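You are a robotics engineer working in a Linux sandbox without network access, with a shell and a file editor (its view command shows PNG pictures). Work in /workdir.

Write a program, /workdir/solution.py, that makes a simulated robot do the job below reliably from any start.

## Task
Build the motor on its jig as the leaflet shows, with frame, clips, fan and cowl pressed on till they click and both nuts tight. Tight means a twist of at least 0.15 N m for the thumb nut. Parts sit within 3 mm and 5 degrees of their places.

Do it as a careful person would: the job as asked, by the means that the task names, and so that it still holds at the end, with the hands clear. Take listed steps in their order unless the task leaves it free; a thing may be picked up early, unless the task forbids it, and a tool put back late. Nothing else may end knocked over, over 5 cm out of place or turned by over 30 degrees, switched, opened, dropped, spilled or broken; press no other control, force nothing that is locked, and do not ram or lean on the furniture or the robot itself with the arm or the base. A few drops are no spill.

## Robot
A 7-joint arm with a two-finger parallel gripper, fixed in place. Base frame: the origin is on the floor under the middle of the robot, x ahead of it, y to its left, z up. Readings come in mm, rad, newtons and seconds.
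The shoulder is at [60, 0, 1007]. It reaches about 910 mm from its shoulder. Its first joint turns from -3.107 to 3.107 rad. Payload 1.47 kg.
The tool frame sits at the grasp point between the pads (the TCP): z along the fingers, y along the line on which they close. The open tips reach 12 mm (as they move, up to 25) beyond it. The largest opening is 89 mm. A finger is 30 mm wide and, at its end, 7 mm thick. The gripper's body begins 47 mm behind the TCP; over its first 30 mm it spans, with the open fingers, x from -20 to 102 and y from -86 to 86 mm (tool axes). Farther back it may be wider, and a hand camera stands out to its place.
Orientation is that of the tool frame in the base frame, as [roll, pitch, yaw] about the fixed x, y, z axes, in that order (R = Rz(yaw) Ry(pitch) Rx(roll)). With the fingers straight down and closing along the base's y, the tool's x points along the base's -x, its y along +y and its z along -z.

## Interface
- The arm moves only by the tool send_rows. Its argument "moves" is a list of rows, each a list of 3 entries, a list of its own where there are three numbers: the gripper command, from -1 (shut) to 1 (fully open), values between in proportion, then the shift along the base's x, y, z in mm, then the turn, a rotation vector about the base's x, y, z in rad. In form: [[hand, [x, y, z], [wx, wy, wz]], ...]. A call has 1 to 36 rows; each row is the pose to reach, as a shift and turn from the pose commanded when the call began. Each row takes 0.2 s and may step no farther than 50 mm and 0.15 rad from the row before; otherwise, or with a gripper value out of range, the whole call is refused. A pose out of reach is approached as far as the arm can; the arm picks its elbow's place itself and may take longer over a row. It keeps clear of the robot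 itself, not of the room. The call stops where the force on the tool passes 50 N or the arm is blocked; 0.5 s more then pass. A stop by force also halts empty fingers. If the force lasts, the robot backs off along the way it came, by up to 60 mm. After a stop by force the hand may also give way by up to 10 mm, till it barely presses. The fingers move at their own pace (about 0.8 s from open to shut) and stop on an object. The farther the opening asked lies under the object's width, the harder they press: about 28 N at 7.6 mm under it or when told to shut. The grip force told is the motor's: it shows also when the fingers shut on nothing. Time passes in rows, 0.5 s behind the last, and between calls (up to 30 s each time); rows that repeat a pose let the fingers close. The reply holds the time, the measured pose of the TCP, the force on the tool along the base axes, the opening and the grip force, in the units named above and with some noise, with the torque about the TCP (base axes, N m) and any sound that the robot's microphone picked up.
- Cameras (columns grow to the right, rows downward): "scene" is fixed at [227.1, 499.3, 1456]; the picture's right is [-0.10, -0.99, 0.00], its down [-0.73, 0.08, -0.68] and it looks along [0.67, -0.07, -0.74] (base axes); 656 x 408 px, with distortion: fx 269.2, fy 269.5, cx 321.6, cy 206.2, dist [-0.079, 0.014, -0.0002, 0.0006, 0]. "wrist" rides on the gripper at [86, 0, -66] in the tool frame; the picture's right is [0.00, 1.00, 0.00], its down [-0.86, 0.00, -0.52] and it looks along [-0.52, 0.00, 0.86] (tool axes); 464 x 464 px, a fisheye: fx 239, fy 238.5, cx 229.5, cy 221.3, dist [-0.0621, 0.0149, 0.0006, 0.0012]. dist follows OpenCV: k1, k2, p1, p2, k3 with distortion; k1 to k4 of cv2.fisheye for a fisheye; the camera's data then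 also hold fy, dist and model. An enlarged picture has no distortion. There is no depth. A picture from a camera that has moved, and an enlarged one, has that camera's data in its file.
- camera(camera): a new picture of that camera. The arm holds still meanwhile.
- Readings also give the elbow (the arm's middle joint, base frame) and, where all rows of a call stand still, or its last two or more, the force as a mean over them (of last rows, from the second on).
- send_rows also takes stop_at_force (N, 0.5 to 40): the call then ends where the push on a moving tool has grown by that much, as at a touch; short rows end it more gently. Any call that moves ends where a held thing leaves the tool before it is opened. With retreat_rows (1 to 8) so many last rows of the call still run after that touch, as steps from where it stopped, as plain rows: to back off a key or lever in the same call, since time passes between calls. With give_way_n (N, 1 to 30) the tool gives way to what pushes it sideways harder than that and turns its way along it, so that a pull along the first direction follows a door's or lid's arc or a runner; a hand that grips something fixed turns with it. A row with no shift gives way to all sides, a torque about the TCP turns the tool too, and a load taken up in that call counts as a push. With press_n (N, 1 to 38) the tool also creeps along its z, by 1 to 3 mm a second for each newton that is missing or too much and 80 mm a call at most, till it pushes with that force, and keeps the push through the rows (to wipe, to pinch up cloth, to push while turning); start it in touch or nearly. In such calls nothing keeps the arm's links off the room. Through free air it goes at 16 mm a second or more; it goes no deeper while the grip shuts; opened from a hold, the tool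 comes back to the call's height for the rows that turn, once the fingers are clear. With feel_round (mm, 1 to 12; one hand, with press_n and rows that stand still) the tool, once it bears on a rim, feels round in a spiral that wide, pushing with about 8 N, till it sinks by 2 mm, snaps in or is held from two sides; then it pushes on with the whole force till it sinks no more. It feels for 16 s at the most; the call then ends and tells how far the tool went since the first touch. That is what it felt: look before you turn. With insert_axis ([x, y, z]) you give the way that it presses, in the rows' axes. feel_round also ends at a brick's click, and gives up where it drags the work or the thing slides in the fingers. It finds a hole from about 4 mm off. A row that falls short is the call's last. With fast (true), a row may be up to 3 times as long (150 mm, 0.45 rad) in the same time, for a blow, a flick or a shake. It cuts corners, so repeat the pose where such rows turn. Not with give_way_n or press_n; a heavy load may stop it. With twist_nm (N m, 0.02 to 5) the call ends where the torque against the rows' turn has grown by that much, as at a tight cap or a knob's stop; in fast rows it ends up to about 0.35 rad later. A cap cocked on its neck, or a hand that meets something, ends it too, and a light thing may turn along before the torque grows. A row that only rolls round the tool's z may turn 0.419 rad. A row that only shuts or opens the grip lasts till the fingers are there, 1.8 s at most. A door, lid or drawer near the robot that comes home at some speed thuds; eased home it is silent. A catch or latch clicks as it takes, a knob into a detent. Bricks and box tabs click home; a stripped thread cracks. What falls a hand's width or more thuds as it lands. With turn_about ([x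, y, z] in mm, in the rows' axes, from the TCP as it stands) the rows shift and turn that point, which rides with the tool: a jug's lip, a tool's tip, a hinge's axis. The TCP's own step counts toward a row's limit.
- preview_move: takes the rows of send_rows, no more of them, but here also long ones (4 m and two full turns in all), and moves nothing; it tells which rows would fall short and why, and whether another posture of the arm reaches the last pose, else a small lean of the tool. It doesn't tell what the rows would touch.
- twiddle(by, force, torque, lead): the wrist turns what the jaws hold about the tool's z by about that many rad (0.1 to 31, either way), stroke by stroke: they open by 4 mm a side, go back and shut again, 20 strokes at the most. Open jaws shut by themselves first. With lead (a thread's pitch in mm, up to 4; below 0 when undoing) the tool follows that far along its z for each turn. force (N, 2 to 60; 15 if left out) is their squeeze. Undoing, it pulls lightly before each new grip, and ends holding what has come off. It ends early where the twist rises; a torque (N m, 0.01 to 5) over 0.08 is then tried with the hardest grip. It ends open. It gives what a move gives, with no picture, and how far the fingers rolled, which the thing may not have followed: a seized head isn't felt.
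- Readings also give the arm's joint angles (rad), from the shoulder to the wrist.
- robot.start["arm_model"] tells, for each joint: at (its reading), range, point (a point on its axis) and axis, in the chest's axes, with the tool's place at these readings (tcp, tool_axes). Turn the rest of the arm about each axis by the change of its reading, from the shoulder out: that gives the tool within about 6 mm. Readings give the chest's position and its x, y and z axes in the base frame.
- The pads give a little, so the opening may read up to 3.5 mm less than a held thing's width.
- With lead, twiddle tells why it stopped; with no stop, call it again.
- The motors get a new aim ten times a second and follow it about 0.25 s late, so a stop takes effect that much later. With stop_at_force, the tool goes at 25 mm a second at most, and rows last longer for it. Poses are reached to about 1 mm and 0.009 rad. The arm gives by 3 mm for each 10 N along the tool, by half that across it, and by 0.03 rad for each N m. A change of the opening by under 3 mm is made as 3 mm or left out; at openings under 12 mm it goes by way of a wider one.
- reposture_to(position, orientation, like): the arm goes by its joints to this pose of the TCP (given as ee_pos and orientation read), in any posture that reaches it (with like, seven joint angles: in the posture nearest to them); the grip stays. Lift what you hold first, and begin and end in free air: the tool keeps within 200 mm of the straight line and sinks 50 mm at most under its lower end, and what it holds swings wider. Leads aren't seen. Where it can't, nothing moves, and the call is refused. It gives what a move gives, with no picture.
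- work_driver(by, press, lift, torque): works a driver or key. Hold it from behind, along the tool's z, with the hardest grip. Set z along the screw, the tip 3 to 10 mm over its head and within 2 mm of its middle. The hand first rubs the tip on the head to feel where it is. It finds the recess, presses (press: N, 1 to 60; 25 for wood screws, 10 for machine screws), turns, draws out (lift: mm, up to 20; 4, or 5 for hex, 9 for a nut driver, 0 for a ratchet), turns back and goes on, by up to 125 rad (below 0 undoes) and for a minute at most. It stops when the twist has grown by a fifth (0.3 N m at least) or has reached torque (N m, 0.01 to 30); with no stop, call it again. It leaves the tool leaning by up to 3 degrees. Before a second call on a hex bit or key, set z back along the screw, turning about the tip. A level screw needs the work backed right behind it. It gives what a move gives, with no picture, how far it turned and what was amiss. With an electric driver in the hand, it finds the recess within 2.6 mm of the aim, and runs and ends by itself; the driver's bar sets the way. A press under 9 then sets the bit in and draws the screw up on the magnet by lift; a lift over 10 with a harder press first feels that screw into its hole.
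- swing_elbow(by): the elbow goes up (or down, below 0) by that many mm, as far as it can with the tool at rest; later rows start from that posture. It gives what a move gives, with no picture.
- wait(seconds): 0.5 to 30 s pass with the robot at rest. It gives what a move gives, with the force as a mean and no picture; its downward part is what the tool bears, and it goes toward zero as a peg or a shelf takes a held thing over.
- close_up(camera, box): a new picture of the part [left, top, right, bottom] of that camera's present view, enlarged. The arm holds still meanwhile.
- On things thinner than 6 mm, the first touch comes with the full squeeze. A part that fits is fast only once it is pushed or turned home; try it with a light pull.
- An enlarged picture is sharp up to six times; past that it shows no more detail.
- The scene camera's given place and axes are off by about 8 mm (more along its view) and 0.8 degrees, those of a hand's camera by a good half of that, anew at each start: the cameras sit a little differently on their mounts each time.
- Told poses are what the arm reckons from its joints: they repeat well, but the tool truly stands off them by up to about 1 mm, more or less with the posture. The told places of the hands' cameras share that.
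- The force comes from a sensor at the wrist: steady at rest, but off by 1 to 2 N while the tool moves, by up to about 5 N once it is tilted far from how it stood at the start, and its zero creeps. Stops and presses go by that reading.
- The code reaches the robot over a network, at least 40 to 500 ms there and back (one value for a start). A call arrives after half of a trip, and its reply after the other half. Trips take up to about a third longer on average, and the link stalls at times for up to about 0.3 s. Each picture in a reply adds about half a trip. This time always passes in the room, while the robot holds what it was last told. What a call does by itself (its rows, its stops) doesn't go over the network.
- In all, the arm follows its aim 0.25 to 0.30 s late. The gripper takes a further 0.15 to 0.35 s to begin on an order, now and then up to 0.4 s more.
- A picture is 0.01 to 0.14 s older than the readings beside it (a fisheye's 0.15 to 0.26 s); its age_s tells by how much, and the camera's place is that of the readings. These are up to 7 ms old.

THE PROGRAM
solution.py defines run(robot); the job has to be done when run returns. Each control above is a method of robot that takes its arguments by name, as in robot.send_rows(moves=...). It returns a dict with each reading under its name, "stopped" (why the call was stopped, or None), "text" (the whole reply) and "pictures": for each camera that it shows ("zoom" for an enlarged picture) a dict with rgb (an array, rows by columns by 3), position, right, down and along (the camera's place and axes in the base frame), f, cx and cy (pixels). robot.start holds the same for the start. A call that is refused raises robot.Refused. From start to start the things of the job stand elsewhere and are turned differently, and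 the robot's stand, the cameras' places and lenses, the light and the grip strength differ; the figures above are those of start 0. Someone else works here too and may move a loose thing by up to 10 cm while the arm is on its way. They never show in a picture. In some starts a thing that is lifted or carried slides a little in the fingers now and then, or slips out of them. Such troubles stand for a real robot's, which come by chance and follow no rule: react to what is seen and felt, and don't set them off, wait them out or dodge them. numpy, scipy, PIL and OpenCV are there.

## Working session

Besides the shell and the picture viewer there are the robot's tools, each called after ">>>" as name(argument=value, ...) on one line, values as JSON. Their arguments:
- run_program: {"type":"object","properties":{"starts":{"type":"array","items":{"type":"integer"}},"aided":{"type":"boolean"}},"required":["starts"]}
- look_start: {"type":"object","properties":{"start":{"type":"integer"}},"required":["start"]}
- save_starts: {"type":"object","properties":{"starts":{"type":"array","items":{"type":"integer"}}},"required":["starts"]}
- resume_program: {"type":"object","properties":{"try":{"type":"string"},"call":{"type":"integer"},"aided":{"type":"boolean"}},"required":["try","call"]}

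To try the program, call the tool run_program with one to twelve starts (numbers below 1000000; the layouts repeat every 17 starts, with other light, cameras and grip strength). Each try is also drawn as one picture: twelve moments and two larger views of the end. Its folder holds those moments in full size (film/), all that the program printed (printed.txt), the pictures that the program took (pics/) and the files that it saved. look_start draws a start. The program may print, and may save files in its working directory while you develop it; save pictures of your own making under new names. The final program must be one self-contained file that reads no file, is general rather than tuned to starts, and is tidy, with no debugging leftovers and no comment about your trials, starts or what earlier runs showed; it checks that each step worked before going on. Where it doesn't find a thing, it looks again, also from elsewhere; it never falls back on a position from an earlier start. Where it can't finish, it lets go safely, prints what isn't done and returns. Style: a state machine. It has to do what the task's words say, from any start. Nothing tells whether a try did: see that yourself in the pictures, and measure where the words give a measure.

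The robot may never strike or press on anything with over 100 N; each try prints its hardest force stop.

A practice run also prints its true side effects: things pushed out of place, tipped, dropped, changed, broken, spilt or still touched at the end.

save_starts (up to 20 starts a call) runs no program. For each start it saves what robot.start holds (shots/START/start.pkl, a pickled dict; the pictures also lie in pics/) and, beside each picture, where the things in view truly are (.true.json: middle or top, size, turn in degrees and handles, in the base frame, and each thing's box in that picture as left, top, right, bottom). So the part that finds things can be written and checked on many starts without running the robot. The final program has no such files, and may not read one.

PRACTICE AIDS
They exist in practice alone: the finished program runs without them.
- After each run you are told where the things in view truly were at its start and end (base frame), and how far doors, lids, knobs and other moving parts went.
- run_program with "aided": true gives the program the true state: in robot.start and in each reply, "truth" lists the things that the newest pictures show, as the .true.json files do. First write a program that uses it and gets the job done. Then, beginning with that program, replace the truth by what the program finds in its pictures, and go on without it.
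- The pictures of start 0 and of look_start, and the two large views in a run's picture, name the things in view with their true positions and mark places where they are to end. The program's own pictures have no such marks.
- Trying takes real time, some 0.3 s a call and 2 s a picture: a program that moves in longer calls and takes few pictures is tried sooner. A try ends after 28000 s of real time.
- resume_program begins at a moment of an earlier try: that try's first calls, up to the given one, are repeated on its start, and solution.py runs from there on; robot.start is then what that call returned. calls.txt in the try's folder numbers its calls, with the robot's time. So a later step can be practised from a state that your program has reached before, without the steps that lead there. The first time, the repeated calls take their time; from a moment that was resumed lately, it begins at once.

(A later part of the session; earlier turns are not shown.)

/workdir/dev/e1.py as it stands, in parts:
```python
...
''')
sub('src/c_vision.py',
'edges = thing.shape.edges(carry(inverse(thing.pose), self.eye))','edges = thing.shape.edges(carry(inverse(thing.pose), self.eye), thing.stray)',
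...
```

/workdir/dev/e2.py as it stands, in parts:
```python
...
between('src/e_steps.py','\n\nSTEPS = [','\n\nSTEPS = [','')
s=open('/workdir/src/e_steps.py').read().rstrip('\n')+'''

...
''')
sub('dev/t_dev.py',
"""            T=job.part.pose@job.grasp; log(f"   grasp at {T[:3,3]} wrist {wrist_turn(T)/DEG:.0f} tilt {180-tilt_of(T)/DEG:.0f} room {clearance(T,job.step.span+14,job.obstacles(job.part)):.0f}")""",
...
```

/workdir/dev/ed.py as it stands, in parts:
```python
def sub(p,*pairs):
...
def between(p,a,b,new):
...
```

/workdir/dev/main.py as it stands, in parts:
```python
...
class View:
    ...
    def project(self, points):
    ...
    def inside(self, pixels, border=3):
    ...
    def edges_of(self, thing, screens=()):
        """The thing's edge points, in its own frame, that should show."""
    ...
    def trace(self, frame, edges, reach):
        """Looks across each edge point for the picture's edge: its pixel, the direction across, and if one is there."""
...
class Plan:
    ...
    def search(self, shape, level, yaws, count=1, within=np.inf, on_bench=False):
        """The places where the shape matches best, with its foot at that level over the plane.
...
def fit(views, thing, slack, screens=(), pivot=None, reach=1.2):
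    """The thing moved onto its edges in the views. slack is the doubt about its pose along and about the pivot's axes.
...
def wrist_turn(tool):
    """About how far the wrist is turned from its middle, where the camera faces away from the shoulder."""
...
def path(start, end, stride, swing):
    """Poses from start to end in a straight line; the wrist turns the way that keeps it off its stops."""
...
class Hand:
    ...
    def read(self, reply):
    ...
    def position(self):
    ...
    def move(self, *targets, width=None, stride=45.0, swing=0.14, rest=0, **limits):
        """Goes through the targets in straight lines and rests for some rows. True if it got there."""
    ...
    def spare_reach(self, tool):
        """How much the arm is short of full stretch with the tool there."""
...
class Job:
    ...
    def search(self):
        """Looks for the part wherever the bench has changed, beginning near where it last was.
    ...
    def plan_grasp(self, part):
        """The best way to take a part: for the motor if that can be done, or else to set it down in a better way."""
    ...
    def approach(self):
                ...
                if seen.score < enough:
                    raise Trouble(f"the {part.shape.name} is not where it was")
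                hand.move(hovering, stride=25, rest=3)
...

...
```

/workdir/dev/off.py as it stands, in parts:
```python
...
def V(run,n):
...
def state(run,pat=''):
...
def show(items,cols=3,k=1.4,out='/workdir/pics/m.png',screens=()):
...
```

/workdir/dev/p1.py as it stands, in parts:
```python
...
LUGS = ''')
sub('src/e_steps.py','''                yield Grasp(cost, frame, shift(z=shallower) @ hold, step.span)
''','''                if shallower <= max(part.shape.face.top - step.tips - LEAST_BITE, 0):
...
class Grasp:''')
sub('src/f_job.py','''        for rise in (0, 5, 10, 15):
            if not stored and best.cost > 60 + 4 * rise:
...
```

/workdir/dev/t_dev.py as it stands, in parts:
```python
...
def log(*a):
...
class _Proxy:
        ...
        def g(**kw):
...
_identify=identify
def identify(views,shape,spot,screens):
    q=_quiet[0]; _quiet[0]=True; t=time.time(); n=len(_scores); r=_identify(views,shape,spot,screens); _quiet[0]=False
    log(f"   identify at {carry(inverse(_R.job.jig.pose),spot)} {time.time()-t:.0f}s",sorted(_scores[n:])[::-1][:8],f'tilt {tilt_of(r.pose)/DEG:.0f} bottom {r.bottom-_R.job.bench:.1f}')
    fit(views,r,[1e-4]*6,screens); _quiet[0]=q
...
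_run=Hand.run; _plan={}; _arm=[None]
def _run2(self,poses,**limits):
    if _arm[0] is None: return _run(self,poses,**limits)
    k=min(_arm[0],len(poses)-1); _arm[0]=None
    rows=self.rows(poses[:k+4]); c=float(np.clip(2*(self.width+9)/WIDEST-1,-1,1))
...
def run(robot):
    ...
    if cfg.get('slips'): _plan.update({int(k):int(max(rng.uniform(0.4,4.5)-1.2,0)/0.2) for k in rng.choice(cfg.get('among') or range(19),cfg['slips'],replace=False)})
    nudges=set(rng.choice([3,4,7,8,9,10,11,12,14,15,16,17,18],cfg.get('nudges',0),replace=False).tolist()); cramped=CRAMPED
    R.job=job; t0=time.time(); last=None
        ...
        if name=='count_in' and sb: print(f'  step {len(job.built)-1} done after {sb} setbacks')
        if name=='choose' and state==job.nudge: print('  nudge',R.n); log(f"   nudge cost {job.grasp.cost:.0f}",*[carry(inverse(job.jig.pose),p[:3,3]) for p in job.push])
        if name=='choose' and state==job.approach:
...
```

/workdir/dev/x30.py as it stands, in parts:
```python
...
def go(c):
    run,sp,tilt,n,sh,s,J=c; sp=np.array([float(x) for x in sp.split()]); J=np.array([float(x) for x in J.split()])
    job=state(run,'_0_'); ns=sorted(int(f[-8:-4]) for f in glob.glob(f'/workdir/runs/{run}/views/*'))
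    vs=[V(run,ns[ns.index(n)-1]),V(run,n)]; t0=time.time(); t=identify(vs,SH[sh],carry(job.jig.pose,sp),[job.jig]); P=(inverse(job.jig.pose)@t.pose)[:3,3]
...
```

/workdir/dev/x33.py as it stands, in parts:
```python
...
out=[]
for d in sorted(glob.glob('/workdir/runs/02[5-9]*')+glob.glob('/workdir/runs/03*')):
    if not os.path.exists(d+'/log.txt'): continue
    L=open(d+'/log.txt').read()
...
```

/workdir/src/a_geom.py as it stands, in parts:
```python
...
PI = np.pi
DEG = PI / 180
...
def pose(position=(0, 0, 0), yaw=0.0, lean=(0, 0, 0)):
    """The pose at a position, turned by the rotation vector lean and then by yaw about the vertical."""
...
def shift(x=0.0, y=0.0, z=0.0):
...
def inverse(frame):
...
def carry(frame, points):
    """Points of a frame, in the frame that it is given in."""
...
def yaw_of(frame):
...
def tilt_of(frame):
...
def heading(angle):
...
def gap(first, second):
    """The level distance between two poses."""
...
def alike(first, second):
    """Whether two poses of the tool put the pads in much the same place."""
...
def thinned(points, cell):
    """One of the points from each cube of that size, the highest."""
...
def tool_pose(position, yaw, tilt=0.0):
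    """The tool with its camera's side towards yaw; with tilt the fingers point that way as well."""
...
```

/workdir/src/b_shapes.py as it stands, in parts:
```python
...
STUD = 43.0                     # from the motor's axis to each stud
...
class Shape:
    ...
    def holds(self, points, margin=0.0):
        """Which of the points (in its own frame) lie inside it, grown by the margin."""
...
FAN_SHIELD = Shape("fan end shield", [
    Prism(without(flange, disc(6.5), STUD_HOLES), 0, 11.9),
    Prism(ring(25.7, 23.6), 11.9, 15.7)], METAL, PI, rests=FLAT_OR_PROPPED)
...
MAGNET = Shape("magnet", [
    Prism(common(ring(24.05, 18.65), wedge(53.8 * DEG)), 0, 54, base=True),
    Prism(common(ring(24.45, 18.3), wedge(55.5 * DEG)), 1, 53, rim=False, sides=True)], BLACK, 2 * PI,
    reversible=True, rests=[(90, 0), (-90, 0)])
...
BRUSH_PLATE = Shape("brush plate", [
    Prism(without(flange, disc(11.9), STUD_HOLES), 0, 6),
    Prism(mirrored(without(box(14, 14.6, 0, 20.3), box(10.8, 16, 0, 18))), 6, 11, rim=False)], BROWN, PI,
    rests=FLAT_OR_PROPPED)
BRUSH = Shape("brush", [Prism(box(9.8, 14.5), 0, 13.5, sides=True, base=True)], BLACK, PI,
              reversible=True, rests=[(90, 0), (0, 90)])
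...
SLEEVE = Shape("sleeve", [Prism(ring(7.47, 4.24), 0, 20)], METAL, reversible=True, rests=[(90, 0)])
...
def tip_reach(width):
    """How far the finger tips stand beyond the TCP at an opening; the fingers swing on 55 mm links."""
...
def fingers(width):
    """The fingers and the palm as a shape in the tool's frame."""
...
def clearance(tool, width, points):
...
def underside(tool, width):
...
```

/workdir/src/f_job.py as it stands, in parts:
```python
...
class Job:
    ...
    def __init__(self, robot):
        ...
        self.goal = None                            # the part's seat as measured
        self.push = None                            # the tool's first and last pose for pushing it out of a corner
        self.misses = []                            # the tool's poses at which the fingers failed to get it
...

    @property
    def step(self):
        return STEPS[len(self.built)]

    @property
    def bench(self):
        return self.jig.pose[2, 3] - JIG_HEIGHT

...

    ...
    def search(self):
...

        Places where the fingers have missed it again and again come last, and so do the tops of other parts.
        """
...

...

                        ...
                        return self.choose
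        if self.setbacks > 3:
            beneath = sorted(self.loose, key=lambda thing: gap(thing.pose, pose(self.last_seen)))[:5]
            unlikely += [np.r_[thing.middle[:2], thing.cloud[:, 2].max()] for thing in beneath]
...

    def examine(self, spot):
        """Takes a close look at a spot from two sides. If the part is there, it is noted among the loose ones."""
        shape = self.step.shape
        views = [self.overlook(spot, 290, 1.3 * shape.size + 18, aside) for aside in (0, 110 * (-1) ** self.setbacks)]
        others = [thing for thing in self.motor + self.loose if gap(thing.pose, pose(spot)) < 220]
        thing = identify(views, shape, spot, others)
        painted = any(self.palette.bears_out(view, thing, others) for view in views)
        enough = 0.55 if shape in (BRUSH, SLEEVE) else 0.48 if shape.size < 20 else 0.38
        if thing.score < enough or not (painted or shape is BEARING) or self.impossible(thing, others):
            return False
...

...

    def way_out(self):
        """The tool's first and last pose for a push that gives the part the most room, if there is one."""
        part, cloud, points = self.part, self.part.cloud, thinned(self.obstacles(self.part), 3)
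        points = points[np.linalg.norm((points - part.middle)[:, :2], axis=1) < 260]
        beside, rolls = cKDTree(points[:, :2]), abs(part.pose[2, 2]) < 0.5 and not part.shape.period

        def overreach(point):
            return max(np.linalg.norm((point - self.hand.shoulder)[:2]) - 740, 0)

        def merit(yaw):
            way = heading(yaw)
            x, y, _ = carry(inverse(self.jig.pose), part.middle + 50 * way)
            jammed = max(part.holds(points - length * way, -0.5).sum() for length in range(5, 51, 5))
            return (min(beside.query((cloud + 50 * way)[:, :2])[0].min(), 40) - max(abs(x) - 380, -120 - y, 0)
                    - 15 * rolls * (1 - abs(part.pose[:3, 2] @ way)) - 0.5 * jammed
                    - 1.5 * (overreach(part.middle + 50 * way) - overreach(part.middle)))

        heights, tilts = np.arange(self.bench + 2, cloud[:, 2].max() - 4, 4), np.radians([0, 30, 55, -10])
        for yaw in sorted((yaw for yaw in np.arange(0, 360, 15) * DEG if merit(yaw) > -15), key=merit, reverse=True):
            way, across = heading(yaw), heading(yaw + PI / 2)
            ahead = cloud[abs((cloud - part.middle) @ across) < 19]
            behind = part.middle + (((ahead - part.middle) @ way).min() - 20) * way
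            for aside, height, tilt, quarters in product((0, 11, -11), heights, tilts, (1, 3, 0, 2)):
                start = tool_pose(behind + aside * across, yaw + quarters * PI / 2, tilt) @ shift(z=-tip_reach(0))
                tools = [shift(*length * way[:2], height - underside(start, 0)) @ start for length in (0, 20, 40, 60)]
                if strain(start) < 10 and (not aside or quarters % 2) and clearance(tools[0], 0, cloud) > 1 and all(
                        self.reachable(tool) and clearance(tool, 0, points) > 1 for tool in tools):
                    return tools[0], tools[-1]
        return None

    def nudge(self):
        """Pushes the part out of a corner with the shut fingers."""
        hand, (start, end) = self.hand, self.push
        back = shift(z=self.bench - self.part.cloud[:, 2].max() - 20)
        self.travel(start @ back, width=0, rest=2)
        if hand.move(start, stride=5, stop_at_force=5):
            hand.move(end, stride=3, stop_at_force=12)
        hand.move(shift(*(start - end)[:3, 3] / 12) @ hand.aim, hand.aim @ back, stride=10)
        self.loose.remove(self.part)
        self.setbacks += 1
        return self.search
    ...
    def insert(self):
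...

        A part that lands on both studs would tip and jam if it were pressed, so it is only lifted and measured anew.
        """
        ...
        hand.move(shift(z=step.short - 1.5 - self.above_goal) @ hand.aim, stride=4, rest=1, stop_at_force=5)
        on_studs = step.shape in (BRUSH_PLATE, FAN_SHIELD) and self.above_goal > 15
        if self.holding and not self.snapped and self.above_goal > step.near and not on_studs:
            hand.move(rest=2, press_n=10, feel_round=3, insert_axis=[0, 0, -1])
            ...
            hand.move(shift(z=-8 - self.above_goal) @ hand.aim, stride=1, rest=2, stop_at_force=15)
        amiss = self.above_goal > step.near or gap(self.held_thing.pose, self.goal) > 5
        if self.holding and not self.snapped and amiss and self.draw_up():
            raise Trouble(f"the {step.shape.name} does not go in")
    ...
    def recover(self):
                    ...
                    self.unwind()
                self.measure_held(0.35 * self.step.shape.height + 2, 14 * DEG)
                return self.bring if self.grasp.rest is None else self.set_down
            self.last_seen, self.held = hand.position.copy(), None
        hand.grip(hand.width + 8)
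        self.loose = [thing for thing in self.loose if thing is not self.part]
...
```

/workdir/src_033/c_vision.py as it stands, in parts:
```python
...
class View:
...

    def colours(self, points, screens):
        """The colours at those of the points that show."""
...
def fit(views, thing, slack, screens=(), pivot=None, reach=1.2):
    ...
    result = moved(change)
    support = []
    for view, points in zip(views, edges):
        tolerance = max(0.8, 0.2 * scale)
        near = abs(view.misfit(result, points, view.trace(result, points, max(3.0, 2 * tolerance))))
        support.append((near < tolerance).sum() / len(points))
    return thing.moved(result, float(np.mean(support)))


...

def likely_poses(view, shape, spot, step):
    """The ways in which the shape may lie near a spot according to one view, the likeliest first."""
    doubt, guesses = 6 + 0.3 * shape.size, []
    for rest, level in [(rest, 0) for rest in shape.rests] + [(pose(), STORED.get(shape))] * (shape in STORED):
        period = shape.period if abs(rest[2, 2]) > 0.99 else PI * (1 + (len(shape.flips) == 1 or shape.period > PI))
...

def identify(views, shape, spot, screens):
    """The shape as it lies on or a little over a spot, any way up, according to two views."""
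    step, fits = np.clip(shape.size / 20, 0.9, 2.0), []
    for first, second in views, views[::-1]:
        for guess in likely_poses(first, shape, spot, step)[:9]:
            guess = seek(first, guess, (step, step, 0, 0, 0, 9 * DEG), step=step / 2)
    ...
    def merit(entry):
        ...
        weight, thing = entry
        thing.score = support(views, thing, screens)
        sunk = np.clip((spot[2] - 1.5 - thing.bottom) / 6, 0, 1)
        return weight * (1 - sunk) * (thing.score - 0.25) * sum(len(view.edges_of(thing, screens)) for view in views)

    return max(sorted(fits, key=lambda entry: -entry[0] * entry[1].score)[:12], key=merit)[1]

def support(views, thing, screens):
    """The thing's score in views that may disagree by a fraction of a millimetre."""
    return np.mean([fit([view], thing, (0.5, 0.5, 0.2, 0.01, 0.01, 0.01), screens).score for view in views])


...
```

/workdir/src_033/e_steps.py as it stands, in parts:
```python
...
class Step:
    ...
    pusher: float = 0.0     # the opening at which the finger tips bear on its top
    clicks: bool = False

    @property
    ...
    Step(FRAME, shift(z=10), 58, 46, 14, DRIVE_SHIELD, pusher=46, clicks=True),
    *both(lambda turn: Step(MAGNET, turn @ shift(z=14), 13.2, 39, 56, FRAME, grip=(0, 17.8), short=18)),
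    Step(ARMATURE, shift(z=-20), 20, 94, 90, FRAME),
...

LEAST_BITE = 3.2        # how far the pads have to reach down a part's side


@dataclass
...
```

View /workdir/pics/m.png

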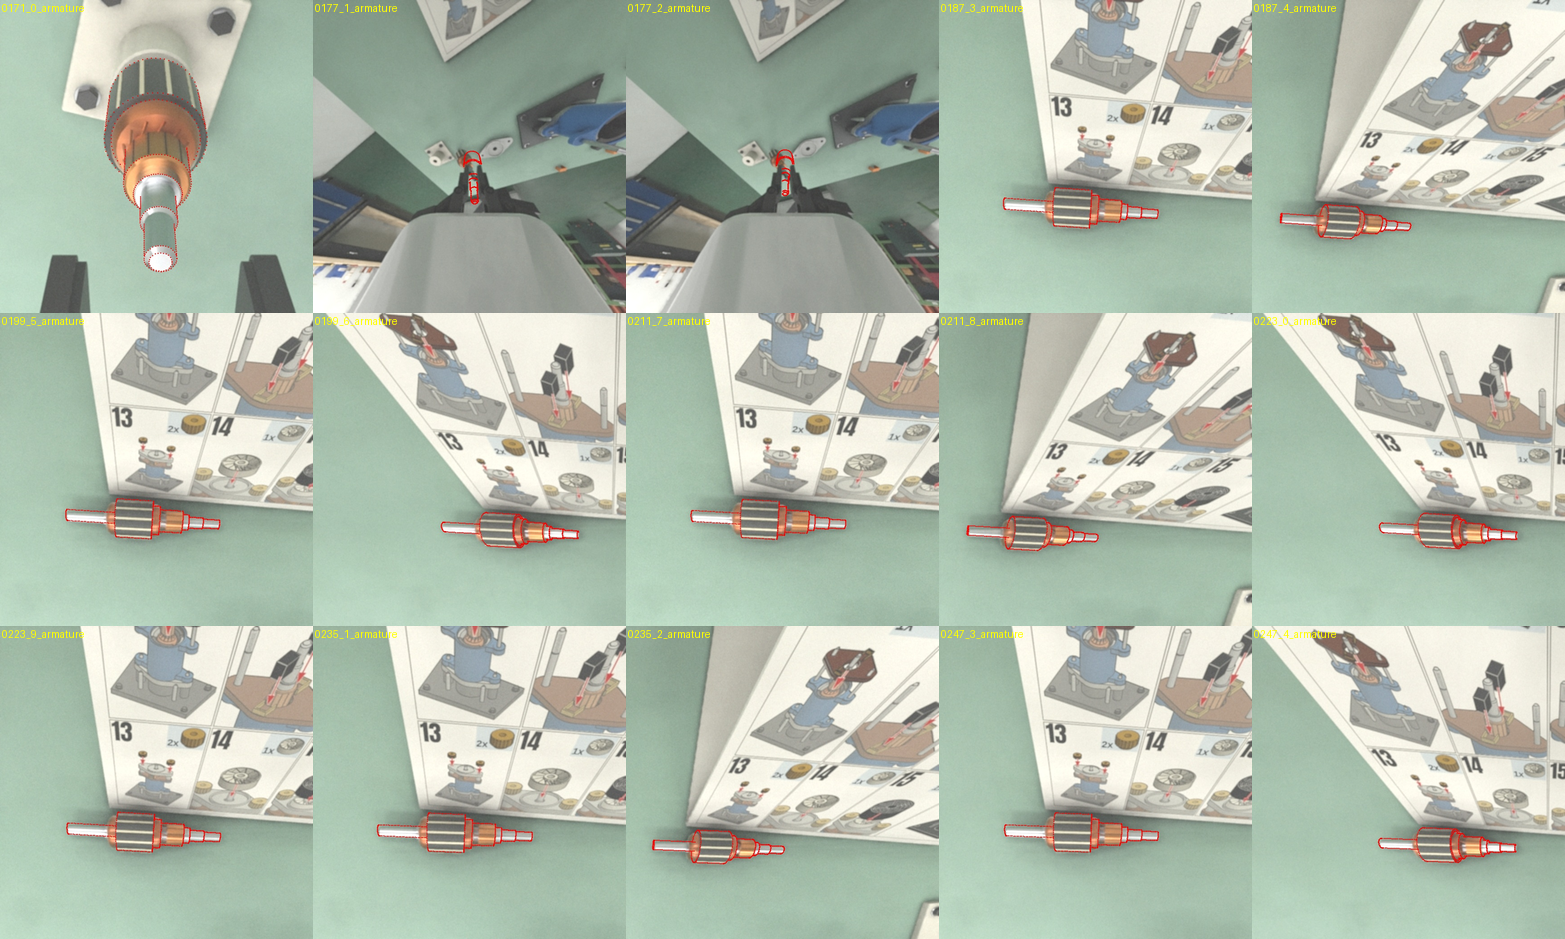

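```bash
cd /workdir/dev; cat > x34.py <<'E'
from off import *
import re,os
from multiprocessing import Pool
cases=[]
for d in sorted(glob.glob('/workdir/runs/029*')+glob.glob('/workdir/runs/03*')):
    if not os.path.exists(d+'/log.txt'): continue
    L=open(d+'/log.txt').read()
    for m in re.finditer(r'identify at .*\n.*\n\s+fit (\d+)_\d_(\w+) s([\d.]+) .*\n== \d+ .* choose call (\d+)',L):
        rest=L[m.end():m.end()+5000]
        a=re.search(r'SETBACK.*|(set_down|bring|nudge) call',rest)
        cases.append((os.path.basename(d),int(m[1]),m[2],a[0][:50] if a else '?'))
def weights(pixels):
    return 1/np.array(cKDTree(pixels).query_ball_point(pixels,4.0,return_length=True))
def sc(view,thing,screens):
    t=fit([view], thing, (0.5, 0.5, 0.2, 0.01, 0.01, 0.01), screens)
    e=view.edges_of(t,screens)
    if len(e)<8: return 0,0,0
    scale=view.scale(t.middle); tol=max(.8,.2*scale); tr=view.trace(t.pose,e,max(3,2*tol)); px=view.project(carry(t.pose,e[:,:3]))
    ok=tr[2]&(abs(((px-tr[0])*tr[1]).sum(1))<tol); w=weights(px)
    return t.score,(w*ok).sum()/w.sum(),w.sum()
def go(c):
    run,n,sh,lab=c
    try: job=state(run,f'{n:04d}_')
    except Exception as e: return None
    ns=sorted(int(f[-8:-4]) for f in glob.glob(f'/workdir/runs/{run}/views/*'))
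    vs=[V(run,ns[ns.index(n)-1]),V(run,n)]; t=job.loose[-1]; others=[o for o in job.motor+job.loose[:-1] if gap(o.pose,t.pose)<220]
    t=replace(t,stray=True); r=np.mean([sc(v,t,others) for v in vs],0)
    return (sh,lab,run,n,*r,tilt_of(t.pose)/DEG)
with Pool(2) as p: R=[r for r in p.map(go,cases) if r]
pickle.dump(R,open('x34.pkl','wb'))
import collections
for sh in sorted({r[0] for r in R}):
    T=[r for r in R if r[0]==sh and 'SETBACK' not in r[1] and 'nudge' not in r[1]]; F=[r for r in R if r[0]==sh and 'not where' in r[1]]
    f=lambda X:' '.join(f'{100*r[4]:.0f}/{100*r[5]:.0f}' for r in X)
    print(sh,len(T),'T:',f(sorted(T,key=lambda r:r[5])[:8]),'|',len(F),'F:',f(sorted(F,key=lambda r:-r[5])[:12]))
E
time python3 x34.py
```

```text
real	0m0.643s
user	0m0.625s
sys	0m0.072s
```

```bash
cd /workdir/dev; grep -A4 "identify at" ../runs/033_start65/log.txt | head -12 | cut -c1-140; sed -i 's/identify at \.\*\\n\.\*\\n\\s+fit/identify at .*\\n\\s+fit/' x34.py; grep -n "re.finditer" x34.py; time python3 x34.py
```

```text
   identify at [-80.18  37.01 -33.41] 21s [0.8, 0.8, 0.78, 0.78, 0.77, 0.77, 0.77, 0.76] tilt 29 bottom 0.4
   fit 0098_8_frame s0.64 n647 J[-69.19  30.46  -8.12] yaw163.2 up[-27.16   5.19]
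== 2 frame choose call 98 real 240
   joints [ 0.28  0.42  0.15  1.5  -0.07  1.22 -0.14]
   grasp at [548.54 352.17 824.21] wrist 82 tilt 29 room 33 cost 13 span 58.0
--
   identify at [-280.5  -155.03  -33.41] 8s [0.97, 0.97, 0.97, 0.97, 0.93, 0.93, 0.93, 0.93] tilt 0 bottom 0.8
   fit 0165_6_magnet s0.93 n175 J[-275.47 -165.77  -33.17] yaw30.3 up[-0.03 -0.27]
== 4 magnet choose call 165 real 331
   joints [ 0.51 -0.23  0.19  2.29  0.05  1.08 -0.32]
   grasp at [286.73 349.64 803.81] wrist 108 tilt 0 room 49 cost 7 span 13.2
--
8:    for m in re.finditer(r'identify at .*\n\s+fit (\d+)_\d_(\w+) s([\d.]+) .*\n== \d+ .* choose call (\d+)',L):
armature 14 T: 56/57 56/59 63/60 59/61 59/61 60/63 71/71 71/74 | 1 F: 56/57
bearing 21 T: 61/60 65/61 64/66 69/66 66/69 70/69 71/70 71/73 | 0 F: 
brush 34 T: 47/43 51/53 65/55 65/58 69/64 72/67 74/68 73/69 | 4 F: 79/78 72/72 67/65 48/50
brushpla 11 T: 82/74 83/84 86/85 85/86 88/86 85/88 84/89 85/91 | 0 F: 
clip 20 T: 83/83 85/83 87/86 88/86 81/86 91/87 89/89 88/90 | 3 F: 87/94 87/89 77/83
cowl 3 T: 65/68 66/72 71/77 | 0 F: 
driveend 12 T: 68/77 71/80 71/80 71/80 70/82 74/82 71/83 73/84 | 1 F: 71/81
fan 3 T: 82/85 91/95 97/99 | 31 F: 72/61 50/45 49/43 48/42 46/40 61/40 61/40 46/39 44/38 58/38 57/38 46/38
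fanendsh 14 T: 78/76 79/77 80/78 83/79 81/81 83/82 83/83 85/84 | 1 F: 38/32
frame 13 T: 62/47 59/57 66/67 69/67 75/74 74/74 72/75 73/75 | 10 F: 56/62 53/56 51/56 51/56 40/52 48/50 52/46 45/44 49/38 42/29
magnet 30 T: 58/61 66/66 72/68 73/69 64/69 64/70 69/70 73/73 | 6 F: 85/92 84/91 85/90 75/80 74/80 73/79
sleeve 21 T: 74/70 70/74 79/77 77/80 77/81 69/81 77/81 79/83 | 0 F: 
thumbnut 19 T: 61/54 56/57 57/60 58/63 68/64 67/64 68/66 62/66 | 0 F: 
real	0m24.879s
user	0m43.435s
sys	0m1.130s
```

```bash
cd /workdir/dev; cat ed.py; cat > e40.py <<'E'
from ed import *
sub('c_vision.py','''    def colours(self, points, screens):''','''    def confirms(self, frame, edges):
        """Which of the edge points the picture shows in their places."""
        points = carry(frame, edges[:, :3])
        tolerance = max(0.8, 0.2 * self.scale(points.mean(0)))
        pixels, across, found = self.trace(frame, edges, max(3.0, 2 * tolerance))
        return found & (abs(((self.project(points) - pixels) * across).sum(1)) < tolerance)

    def colours(self, points, screens):''')
sub('c_vision.py','''    support = []
    for view, points in zip(views, edges):
        tolerance = max(0.8, 0.2 * scale)
        near = abs(view.misfit(result, points, view.trace(result, points, max(3.0, 2 * tolerance))))
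        support.append((near < tolerance).sum() / len(points))
    return thing.moved(result, float(np.mean(support)))
''','''    return thing.moved(result, np.mean([view.confirms(result, points).mean() for view, points in zip(views, edges)]))
''')
sub('c_vision.py','''        thing.score = support(views, thing, screens)
        sunk = np.clip((spot[2] - 1.5 - thing.bottom) / 6, 0, 1)
        return weight * (1 - sunk) * (thing.score - 0.25) * sum(len(view.edges_of(thing, screens)) for view in views)
''','''        thing.score, length = np.mean([support(view, thing, screens) for view in views], axis=0)
        sunk = np.clip((spot[2] - 1.5 - thing.bottom) / 6, 0, 1)
        return weight * (1 - sunk) * (thing.score - 0.25) * length
''')
sub('c_vision.py','''def support(views, thing, screens):
    """The thing's score in views that may disagree by a fraction of a millimetre."""
    return np.mean([fit([view], thing, (0.5, 0.5, 0.2, 0.01, 0.01, 0.01), screens).score for view in views])
''','''def support(view, thing, screens):
    """The share of the thing's edges that the view shows, and their length. Edges that coincide in it count once."""
    thing = fit([view], thing, (0.5, 0.5, 0.2, 0.01, 0.01, 0.01), screens)
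    edges = view.edges_of(thing, screens)
    if len(edges) < 8:
        return 0.0, 0.0
    pixels = view.project(carry(thing.pose, edges[:, :3]))
    lengths = 1 / cKDTree(pixels).query_ball_point(pixels, 4.0, return_length=True)
    return np.average(view.confirms(thing.pose, edges), weights=lengths), lengths.sum()
''')
sub('c_vision.py','''def likely_poses(view, shape, spot, step):
    """The ways in which the shape may lie near a spot according to one view, the likeliest first."""
    doubt, guesses = 6 + 0.3 * shape.size, []
''','''def likely_poses(view, shape, spot, doubt, step):
    """The ways in which the shape may lie within doubt of a spot according to one view, the likeliest first."""
    guesses = []
''')
sub('c_vision.py','''def identify(views, shape, spot, screens):
    """The shape as it lies on or a little over a spot, any way up, according to two views."""''','''def identify(views, shape, spot, doubt, screens):
    """The shape as it lies within doubt of a spot, on its level or a little over it, according to two views."""''')
sub('c_vision.py','likely_poses(first, shape, spot, step)','likely_poses(first, shape, spot, doubt, step)')

sub('f_job.py','''        Places where the fingers have missed it again and again come last, and so do the tops of other parts.''',
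'''        The motor's top comes after that, then the places where the fingers have missed it again and again, and the
        tops of other parts.''')
sub('f_job.py','''        if self.setbacks > 3:
            beneath''','''        if self.examine_motor():
            return self.choose
        if self.setbacks > 3:
            beneath''')
sub('f_job.py','''    def examine(self, spot):
        """Takes a close look at a spot from two sides. If the part is there, it is noted among the loose ones."""
        shape = self.step.shape
        views = [self.overlook(spot, 290, 1.3 * shape.size + 18, aside) for aside in (0, 110 * (-1) ** self.setbacks)]
        others = [thing for thing in self.motor + self.loose if gap(thing.pose, pose(spot)) < 220]
        thing = identify(views, shape, spot, others)
        painted = any(self.palette.bears_out(view, thing, others) for view in views)
        enough = 0.55 if shape in (BRUSH, SLEEVE) else 0.48 if shape.size < 20 else 0.38
''','''    def examine_motor(self):
        """Examines the uppermost flange of the motor, from the middle to both ends."""
        flanges = [thing for thing in self.motor if thing.shape.radius > STUD]
        spots = carry(flanges[-1].pose, np.array([(x, 0, flanges[-1].shape.face.top) for x in (0, -36, 36)]))
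        return any(self.examine(spot, 26) for spot in spots)

    def examine(self, spot, doubt=None):
        """Takes a close look at a spot from two sides. If the part is there, it is noted among the loose ones."""
        shape, height = self.step.shape, max(290, spot[2] - self.bench + 220)
        doubt = doubt or 6 + 0.3 * shape.size
        views = [self.overlook(spot, height, shape.size + doubt + 12, aside)
                 for aside in (0, 110 * (-1) ** self.setbacks)]
        others = [thing for thing in self.motor + self.loose if gap(thing.pose, pose(spot)) < 220]
        thing = identify(views, shape, spot, doubt, others)
        painted = any(self.palette.bears_out(view, thing, others) for view in views)
        least = 0.55 if shape in (BRUSH, SLEEVE) else 0.48 if shape.size < 20 else 0.4
        enough = max(0.54 - 0.015 * self.setbacks, least)
''')
sub('f_job.py','''        self.push = None                            # the tool's first and last pose for pushing it out of a corner''',
'''        self.push = None                            # the tool's pose and the way for getting it out of a corner''')
between('f_job.py','    def way_out(self):','    @property\n    def hover','''    def way_out(self):
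        """The tool's first pose and the way for the push or drag that gives the part the most room, if there is one."""
        part, cloud, points = self.part, self.part.cloud, thinned(self.obstacles(self.part), 3)
        points = points[np.linalg.norm((points - part.middle)[:, :2], axis=1) < 260]
        beside, rolls = cKDTree(points[:, :2]), abs(part.pose[2, 2]) < 0.5 and not part.shape.period

        def overreach(point):
            return max(np.linalg.norm((point - self.hand.shoulder)[:2]) - 740, 0)

        def merit(yaw):
            way = heading(yaw)
            x, y, _ = carry(inverse(self.jig.pose), part.middle + 50 * way)
            jammed = max(part.holds(points - length * way, -0.5).sum() for length in range(5, 51, 5))
            return (min(beside.query((cloud + 50 * way)[:, :2])[0].min(), 40) - max(abs(x) - 380, -120 - y, 0)
                    - 15 * rolls * (1 - abs(part.pose[:3, 2] @ way)) - 0.5 * jammed
                    - 1.5 * (overreach(part.middle + 50 * way) - overreach(part.middle)))

        yaws = sorted((yaw for yaw in np.arange(0, 360, 15) * DEG if merit(yaw) > -15), key=merit, reverse=True)
        for starts, yaw in [(starts, yaw) for some in (yaws[:5], yaws[5:]) for starts in (pushes, drags) for yaw in some]:
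            for start in starts(part, yaw, self.bench):
                tools = [shift(*length * heading(yaw)) @ start for length in (0, 20, 40, 60)]
                if strain(start) < 10 and not any(alike(start, miss) for miss in self.misses) and all(
                        self.reachable(tool) and clearance(tool, 0, points) > 1 for tool in tools):
                    return start, heading(yaw)
        return None

    def nudge(self):
        """Gets the part out of a corner with the shut fingers."""
        hand, (start, way) = self.hand, self.push
        back, over = shift(z=self.bench - self.part.cloud[:, 2].max() - 20), shift(z=10) @ start
        self.misses.append(start)
        self.travel(over @ back, width=0, rest=2)
        hand.move(over, start, stride=4, stop_at_force=4)
        if hand.position[2] < start[2, 3] + 6:
            hand.move(shift(z=-1) @ hand.aim, shift(*60 * way[:2], -1) @ hand.aim, stride=3, stop_at_force=14)
        free = shift(*-5 * way[:2], 5) @ hand.aim
        hand.move(free, free @ back, stride=10)
        self.loose.remove(self.part)
        self.setbacks += 1
        return self.search

''')
open('/workdir/src/e_steps.py','a').write('''

def shut_fingers(spot, yaw, tilt):
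    """The tool's pose with the middle of the shut fingers' lowest edge on a spot."""
    return tool_pose(spot, yaw, tilt) @ shift(15 * np.sign(tilt), 0, -tip_reach(0))


def pushes(part, yaw, floor):
    """The tool's poses from which the shut fingers can push the part towards yaw."""
    cloud, way, across = part.cloud, heading(yaw), heading(yaw + PI / 2)
    ahead = cloud[abs((cloud - part.middle) @ across) < 19]
    behind = part.middle + (((ahead - part.middle) @ way).min() - 20) * way
    heights = np.arange(floor + 3, cloud[:, 2].max() - 4, 4)
    for aside, height, tilt, quarters in product((0, 11, -11), heights, SHOVING_TILTS, (1, 3, 0, 2)):
        start = tool_pose(behind + aside * across, yaw + quarters * PI / 2, tilt) @ shift(z=-tip_reach(0))
        start = shift(z=height - underside(start, 0)) @ start
        if (not aside or quarters % 2) and 1 < clearance(start, 0, cloud) and clearance(
                shift(*35 * way) @ start, 0, cloud) < -2:
            yield start


def drags(part, yaw, floor):
    """The tool's poses from which the shut fingers can drag the part by its top towards yaw."""
    top = part.cloud[part.cloud[:, 2] > max(part.cloud[:, 2].max() - 0.7, floor)]
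    spot = top[np.linalg.norm(top - top.mean(0), axis=1).argmin()] - 2 * heading(yaw) - [0, 0, 3]
    return [shut_fingers(spot, yaw + quarters * PI / 2, tilt) for tilt, quarters in product(SHOVING_TILTS, range(4))]
''')
sub('e_steps.py','''LEAST_BITE = 3.2        # how far the pads have to reach down a part's side
''','''LEAST_BITE = 3.2        # how far the pads have to reach down a part's side
SHOVING_TILTS = np.radians([0, 30, 55, -10])
''')
sub('f_job.py','''    @property
    def snapped(self):''','''    @property
    def turned(self):
        """Whether the opening shows that a magnet has turned over the edge of a pad."""
        return self.step.shape is MAGNET and self.hand.width < self.step.span - 0.35

    @property
    def snapped(self):''')
sub('f_job.py','''        A part that lands on both studs would tip and jam if it were pressed, so it is only lifted and measured anew.''',
'''        A part that lands on both studs or has turned in the fingers would jam if it were pressed, so it is lifted off.''')
sub('f_job.py','''        on_studs = step.shape in (BRUSH_PLATE, FAN_SHIELD) and self.above_goal > 15
        if self.holding and not self.snapped and self.above_goal > step.near and not on_studs:''','''        would_jam = self.turned or step.shape in (BRUSH_PLATE, FAN_SHIELD) and self.above_goal > 15
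        if self.holding and not self.snapped and self.above_goal > step.near and not would_jam:''')
sub('f_job.py','''gap(self.held_thing.pose, self.goal) > 5
''','''gap(self.held_thing.pose, self.goal) > step.leeway
''')
sub('e_steps.py','''    clicks: bool = False
''','''    leeway: float = 5.0     # how far beside its seat it may seem to be and still be surely in
    clicks: bool = False
''')
sub('e_steps.py','grip=(0, 17.8), short=18))','grip=(0, 17.8), short=18, leeway=3))')
sub('f_job.py','''                self.measure_held(0.35 * self.step.shape.height + 2, 14 * DEG)
''','''                self.measure_held(0.35 * self.step.shape.height + 2, 14 * DEG)
                if self.turned and self.grasp.rest is None:
                    self.grasp.rest = pose()
''')
E
PYTHONPATH=. python3 e40.py; cd ..; cat src/a_geom.py | sed -n 20,103p; grep -n "Step(CLIP\|Step(BRUSH," src/e_steps.py
```

```text
def sub(p,*pairs):
    p='/workdir/'+p; s=open(p).read()
    for a,b in zip(pairs[::2],pairs[1::2]):
        assert s.count(a)>=1,(p,a[:70])
        s=s.replace(a,b)
    open(p,'w').write(s)
def between(p,a,b,new):
    p='/workdir/'+p; s=open(p).read()
    i=s.index(a); j=s.index(b,i) if b else len(s)
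    open(p,'w').write(s[:i]+new+s[j:])
DEG = PI / 180


class Trouble(Exception):
    """Something did not go as it should; the message says what."""


# ------------------------------------------------------------------------------------------ poses

def pose(position=(0, 0, 0), yaw=0.0, lean=(0, 0, 0)):
    """The pose at a position, turned by the rotation vector lean and then by yaw about the vertical."""
    out = np.eye(4)
    out[:3, :3] = (Rotation.from_rotvec([0, 0, yaw]) * Rotation.from_rotvec(lean)).as_matrix()
    out[:3, 3] = position
    return out


def shift(x=0.0, y=0.0, z=0.0):
    return pose((x, y, z))


def inverse(frame):
    return np.linalg.inv(frame)


def carry(frame, points):
    """Points of a frame, in the frame that it is given in."""
    return np.asarray(points, float) @ frame[:3, :3].T + frame[:3, 3]


def turn_of(matrix):
    return Rotation.from_matrix(matrix[:3, :3]).as_rotvec()


def yaw_of(frame):
    return np.arctan2(frame[1, 0], frame[0, 0])


def tilt_of(frame):
    return np.arccos(np.clip(frame[2, 2], -1, 1))


def wrap(angle, period=2 * PI):
    return (angle + period / 2) % period - period / 2


def heading(angle):
    return np.array([np.cos(angle), np.sin(angle), 0.0])


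def gap(first, second):
    """The level distance between two poses."""
    return np.linalg.norm(first[:2, 3] - second[:2, 3])


def alike(first, second):
    """Whether two poses of the tool put the pads in much the same place."""
    change = inverse(first) @ second
    return np.linalg.norm(change[:3, 3]) < 12 and min(abs(change[1, 1]), change[2, 2]) > np.cos(20 * DEG)


def thinned(points, cell):
    """One of the points from each cube of that size, the highest."""
    points = points[np.argsort(-points[:, 2])]
    return points[np.unique(points // cell, axis=0, return_index=True)[1]]


def upright(frame):
    return pose(frame[:3, 3], yaw_of(frame))


def leaning(x=0.0, y=0.0, z=0.0):
    """A turn by so many degrees about the z axis, then about the y axis and then about the x axis."""
    return pose(lean=Rotation.from_euler("zyx", (z, y, x), degrees=True).as_rotvec())


FINGERS_DOWN = np.diag([1.0, -1.0, -1.0, 1.0])


def tool_pose(position, yaw, tilt=0.0):
    """The tool with its camera's side towards yaw; with tilt the fingers point that way as well."""
    return pose(position, yaw, (0, -tilt, 0)) @ FINGERS_DOWN


41:    *both(lambda turn: Step(BRUSH, turn @ shift(0, 18, 76), 10, 7, 14, BRUSH_PLATE, PI / 2, (0, 8.5))),
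42:    *both(lambda turn: Step(CLIP, turn @ shift(0, 20.5, 76), 19, 4, 14, BRUSH_PLATE, PI / 2, (0, 3), clicks=True)),Traceback (most recent call last):
  File "/workdir/dev/e40.py", line 2, in <module>
    sub('c_vision.py','''    def colours(self, points, screens):''','''    def confirms(self, frame, edges):
    ~~~^^^^^^^^^^^^^^^^^^^^^^^^^^^^^^^^^^^^^^^^^^^^^^^^^^^^^^^^^^^^^^^^^^^^^^^^^^^^^^^^^^^^^^^^^^^^^^^^^^^^^
            """Which of the edge points the picture shows in their places."""
            ^^^^^^^^^^^^^^^^^^^^^^^^^^^^^^^^^^^^^^^^^^^^^^^^^^^^^^^^^^^^^^^^^
    ...<4 lines>...
    
    
        def colours(self, points, screens):''')
        ^^^^^^^^^^^^^^^^^^^^^^^^^^^^^^^^^^^^^^^
  File "/workdir/dev/ed.py", line 2, in sub
    p='/workdir/'+p; s=open(p).read()
                       ~~~~^^^
FileNotFoundError: [Errno 2] No such file or directory: '/workdir/c_vision.py'
```

```bash
cd /workdir/dev; sed -i -E "s/(sub|between)\('([a-f]_[a-z]+\.py)'/\1('src\/\2'/" e40.py; PYTHONPATH=. python3 e40.py; PYTHONPATH=. python3 - <<'E'
from ed import *
sub('dev/t_dev.py','def identify(views,shape,spot,screens):','def identify(views,shape,spot,doubt,screens):','_identify(views,shape,spot,screens)','_identify(views,shape,spot,doubt,screens)',
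 "f'tilt {tilt_of(r.pose)/DEG:.0f} bottom","f'S{r.score:.2f} tilt {tilt_of(r.pose)/DEG:.0f} bottom",
 "*[carry(inverse(job.jig.pose),p[:3,3]) for p in job.push])","carry(inverse(job.jig.pose),job.push[0][:3,3]),job.push[1]@job.jig.pose[:3,:3],180-tilt_of(job.push[0])/DEG)",
 "k=min(_arm[0],len(poses)-1); _arm[0]=None","k=min(_arm[0],len(poses)-1) if _arm[0]>=0 else max(len(poses)+_arm[0],0); _arm[0]=None\n    if k>31: _run(self,poses[:k-20]); poses=poses[k-20:]; k=20",
 "    nudges=set(","    if cfg.get('late'): _plan.update({int(k):-int(rng.integers(4,10)) for k in rng.choice(cfg.get('among') or range(19),cfg['late'],replace=False)})\n    nudges=set(")
sub('src/f_job.py','''        for starts, yaw in [(starts, yaw) for some in (yaws[:5], yaws[5:]) for starts in (pushes, drags) for yaw in some]:
''','''        for starts, yaw in [*product((pushes, drags), yaws[:5]), *product((pushes, drags), yaws[5:])]:
''')
E
cd ..; dev/build.sh t_dev.py; awk 'length>120{print FILENAME": "FNR}' src/*.py; cat dev/x31.py
```

```text
from off import *
for run,pat in (('032_start64','0223_6'),('032_start64','0230_6'),('032_start64','0240_6'),('032_start57','0510_13'),('032_start57','0520_13')):
    job=state(run,pat); job.misses=[]
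    t=[t for t in job.loose if t.shape is job.step.shape][-1]; job.part=t; t0=time.time(); g=job.plan_grasp(t); w=job.way_out()
    J=inverse(job.jig.pose)
    print(run,pat,carry(J,t.middle),f'cost {g.cost:.0f}',w and [carry(J,p[:3,3]) for p in w],w and (180-tilt_of(w[0])/DEG,wrist_turn(w[0])/DEG),f'{time.time()-t0:.0f}s')
print(job.hand.arm_length,job.hand.hand_length,job.hand.wrist_offset)
```

```bash
cd /workdir/dev; cat > x31.py <<'E'
from off import *
for run,pat in (('033_start67','0187_5'),('032_start64','0223_6'),('032_start64','0230_6'),('032_start64','0240_6'),('032_start57','0510_13'),('032_start57','0520_13')):
    job=state(run,pat); job.misses=[]
    t=[t for t in job.loose if t.shape is job.step.shape][-1]; job.part=t; t0=time.time(); g=job.plan_grasp(t)
    J=inverse(job.jig.pose)
    print(run,pat,carry(J,t.middle),f'cost {g.cost:.0f}')
    for k in range(3):
        t0=time.time(); w=job.way_out()
        if w is None: print('  none',time.time()-t0); break
        print('   ',carry(J,w[0]@[0,0,tip_reach(0),1]) if 0 else carry(J@w[0],(0,0,tip_reach(0))),w[1]@job.jig.pose[:3,:3],f'under {underside(w[0],0)-job.bench:.0f} top {t.cloud[:,2].max()-job.bench:.0f} tilt {180-tilt_of(w[0])/DEG:.0f} wrist {wrist_turn(w[0])/DEG:.0f} {time.time()-t0:.0f}s'); job.misses.append(w[0])
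E
python3 x31.py
```

```text
033_start67 0187_5 [-149.58  210.41  -16.68] cost inf
  none 7.1716601848602295
032_start64 0223_6 [298.03 100.11 -13.87] cost inf
    [306.69  87.86   7.79] [-0.71 -0.71  0.  ] under 34 top 37 tilt 30 wrist -7 3s
    [303.58  84.76  12.58] [-0.71 -0.71  0.  ] under 34 top 37 tilt 55 wrist -7 2s
    [299.97  91.74   7.79] [-0.26 -0.97  0.  ] under 34 top 37 tilt 30 wrist 23 3s
032_start64 0230_6 [298.08  99.95 -13.29] cost inf
    [303.57  89.66   7.78] [-0.5  -0.87  0.  ] under 34 top 37 tilt 30 wrist 8 3s
    [301.37  85.86  12.57] [-0.5  -0.87  0.  ] under 34 top 37 tilt 55 wrist 8 3s
    [309.05  84.17   7.78] [-0.87 -0.5   0.  ] under 34 top 37 tilt 30 wrist -22 3s
032_start64 0240_6 [296.95 139.55 -25.56] cost inf
    [348.98 103.07 -10.02] [-0.71  0.71  0.  ] under 11 top 20 tilt 55 wrist -6 1s
    [295.87 123.87  -4.84] [-1.  0.  0.] under 16 top 20 tilt 55 wrist 37 1s
  none 1.4382052421569824
032_start57 0510_13 [ 19.71  66.04 -26.  ] cost 110
  none 7.357458114624023
032_start57 0520_13 [ 19.88  66.06 -26.  ] cost inf
  none 7.289096355438232
```

```bash
cd /workdir/dev; cat > x35.py <<'E'
from off import *
for run,pat,yaws in (('033_start67','0187_5',(-90,)),('032_start57','0520_13',(0,45,90))):
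    job=state(run,pat); job.misses=[]
    t=[t for t in job.loose if t.shape is job.step.shape][-1]; job.part=t
    J=inverse(job.jig.pose); L=carry(J,job.leaflet); print(L[:50:2,1].round())
    pts=thinned(job.obstacles(t),3)
    for y in yaws:
      yaw=yaw_of(job.jig.pose)+y*DEG
      for s in drags(t,yaw,job.bench):
        tools=[shift(*l*heading(yaw))@s for l in (0,20,40,60)]
        if strain(s)<10: print(y,f'tilt {180-tilt_of(s)/DEG:.0f} wrist {wrist_turn(s)/DEG:.0f} reach',[round(job.hand.spare_reach(x)) for x in tools],'clear',[round(clearance(x,0,pts)) for x in tools])
E
python3 x35.py
```

```text
[272. 272. 220. 200. 196. 196. 192. 192. 192. 188. 188. 188. 184. 184. 180. 180. 180. 176. 176. 176. 176. 176. 176. 176. 176.]
-90 tilt 0 wrist -87 reach [-50, -30, -10, 10] clear [-32, -21, -21, -15]
-90 tilt 0 wrist 3 reach [-50, -30, -10, 10] clear [-34, -34, -34, -30]
-90 tilt 0 wrist 93 reach [-50, -30, -10, 10] clear [-32, -21, -21, -15]
-90 tilt 30 wrist -87 reach [-53, -33, -14, 6] clear [-28, -21, -17, -13]
-90 tilt 30 wrist 3 reach [63, 82, 102, 122] clear [-32, -19, -4, 6]
-90 tilt 30 wrist 93 reach [-65, -45, -26, -6] clear [-38, -23, -22, -17]
-90 tilt 55 wrist -88 reach [-72, -53, -33, -14] clear [-15, -10, -2, 4]
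-90 tilt 55 wrist 3 reach [116, 135, 155, 174] clear [-5, 0, 14, 23]
-90 tilt 55 wrist 93 reach [-92, -73, -54, -35] clear [-50, -35, -22, -22]
-90 tilt 10 wrist -88 reach [-52, -32, -12, 8] clear [-32, -22, -21, -15]
-90 tilt 10 wrist 3 reach [-84, -64, -44, -24] clear [-45, -34, -34, -34]
-90 tilt 10 wrist 93 reach [-49, -29, -9, 11] clear [-30, -21, -21, -15]
[272. 272. 272. 272. 244. 240. 236. 232. 228. 224. 220. 216. 212. 208. 204. 200. 196. 192. 188. 184. 180. 176. 176. 176. 176.]
0 tilt 0 wrist -71 reach [68, 61, 53, 45] clear [-22, -22, -15, 1]
0 tilt 0 wrist 19 reach [68, 61, 53, 45] clear [-15, -15, -4, -4]
0 tilt 0 wrist 109 reach [68, 61, 53, 45] clear [-22, -22, -15, -3]
0 tilt 30 wrist -71 reach [97, 93, 89, 84] clear [-22, -22, -22, -22]
0 tilt 30 wrist 19 reach [170, 162, 154, 145] clear [-39, -53, -40, -25]
0 tilt 30 wrist 109 reach [15, 5, -5, -16] clear [-19, -2, -1, 2]
0 tilt 55 wrist -72 reach [97, 97, 95, 93] clear [-13, -22, -22, -22]
0 tilt 55 wrist 20 reach [217, 209, 201, 192] clear [-34, -35, -28, -22]
0 tilt 55 wrist 110 reach [-43, -55, -68, -81] clear [2, 2, 2, 2]
0 tilt 10 wrist -71 reach [56, 48, 40, 31] clear [-22, -22, -13, 1]
0 tilt 10 wrist 20 reach [36, 29, 22, 14] clear [-7, -7, -4, -3]
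0 tilt 10 wrist 110 reach [78, 71, 65, 58] clear [-22, -22, -19, -6]
45 tilt 0 wrist -26 reach [69, 51, 32, 14] clear [-15, -4, 2, 5]
45 tilt 0 wrist 64 reach [69, 51, 32, 14] clear [-22, -21, -12, 3]
45 tilt 0 wrist -116 reach [69, 51, 32, 14] clear [-22, -21, -12, 3]
45 tilt 30 wrist -25 reach [167, 150, 132, 114] clear [-42, -36, -37, -22]
45 tilt 30 wrist 64 reach [110, 91, 72, 52] clear [-33, -22, -22, -8]
45 tilt 30 wrist -115 reach [4, -12, -29, -46] clear [-10, 1, 3, 1]
45 tilt 55 wrist -26 reach [213, 197, 180, 163] clear [-36, -51, -55, -55]
45 tilt 55 wrist 65 reach [120, 100, 81, 61] clear [-18, -13, -11, -8]
45 tilt 55 wrist -116 reach [-63, -77, -93, -108] clear [-42, -53, -54, -55]
45 tilt 10 wrist -26 reach [38, 20, 2, -17] clear [-8, -3, 7, 4]
45 tilt 10 wrist 65 reach [54, 36, 18, 0] clear [-22, -20, -12, 3]
45 tilt 10 wrist -116 reach [82, 63, 45, 26] clear [-22, -22, -14, 2]
90 tilt 0 wrist 20 reach [69, 50, 31, 12] clear [-15, -4, 13, 0]
90 tilt 0 wrist 110 reach [69, 50, 31, 12] clear [-22, -22, -12, 4]
90 tilt 0 wrist -70 reach [69, 50, 31, 12] clear [-22, -22, -12, 4]
90 tilt 30 wrist 20 reach [171, 153, 135, 116] clear [-38, -38, -36, -22]
90 tilt 30 wrist 110 reach [16, -2, -19, -37] clear [-17, -13, 1, 8]
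90 tilt 30 wrist -70 reach [98, 79, 59, 39] clear [-22, -22, -15, 4]
90 tilt 55 wrist 20 reach [218, 200, 183, 165] clear [-34, -42, -53, -54]
90 tilt 55 wrist 111 reach [-43, -59, -75, -92] clear [0, 8, 12, -4]
90 tilt 55 wrist -71 reach [99, 80, 60, 40] clear [-13, -11, -6, 5]
90 tilt 10 wrist 20 reach [37, 18, -1, -20] clear [-8, 0, 14, -1]
90 tilt 10 wrist 110 reach [79, 60, 40, 21] clear [-22, -22, -14, 4]
90 tilt 10 wrist -71 reach [57, 38, 20, 1] clear [-22, -22, -12, 4]
```

```bash
cd /workdir/dev; cat > x36.py <<'E'
from off import *
items=[]
for run in ('033_start67','032_start57'):
    job=state(run,'_0_choose'); ns=sorted(int(f[-8:-4]) for f in glob.glob(f'/workdir/runs/{run}/views/*'))[:12]
    vs=[V(run,n) for n in ns]; feet=job.leaflet[:50]
    items+=[(v,[feet]) for v in vs if v.inside(v.project(feet)).sum()>3][:3]
    print(ns,[v.inside(v.project(feet)).sum() for v in vs])
show(items,3,1.0)
E
python3 x36.py
```

```text
[22, 24, 26, 28, 30, 32, 34, 36, 38, 40, 42, 44] [np.int64(0), np.int64(0), np.int64(10), np.int64(30), np.int64(6), np.int64(0), np.int64(0), np.int64(0), np.int64(31), np.int64(4), np.int64(0), np.int64(0)]
[22, 24, 26, 28, 30, 32, 34, 36, 38, 40, 42, 44] [np.int64(0), np.int64(0), np.int64(10), np.int64(29), np.int64(2), np.int64(0), np.int64(0), np.int64(0), np.int64(31), np.int64(2), np.int64(0), np.int64(0)]
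```

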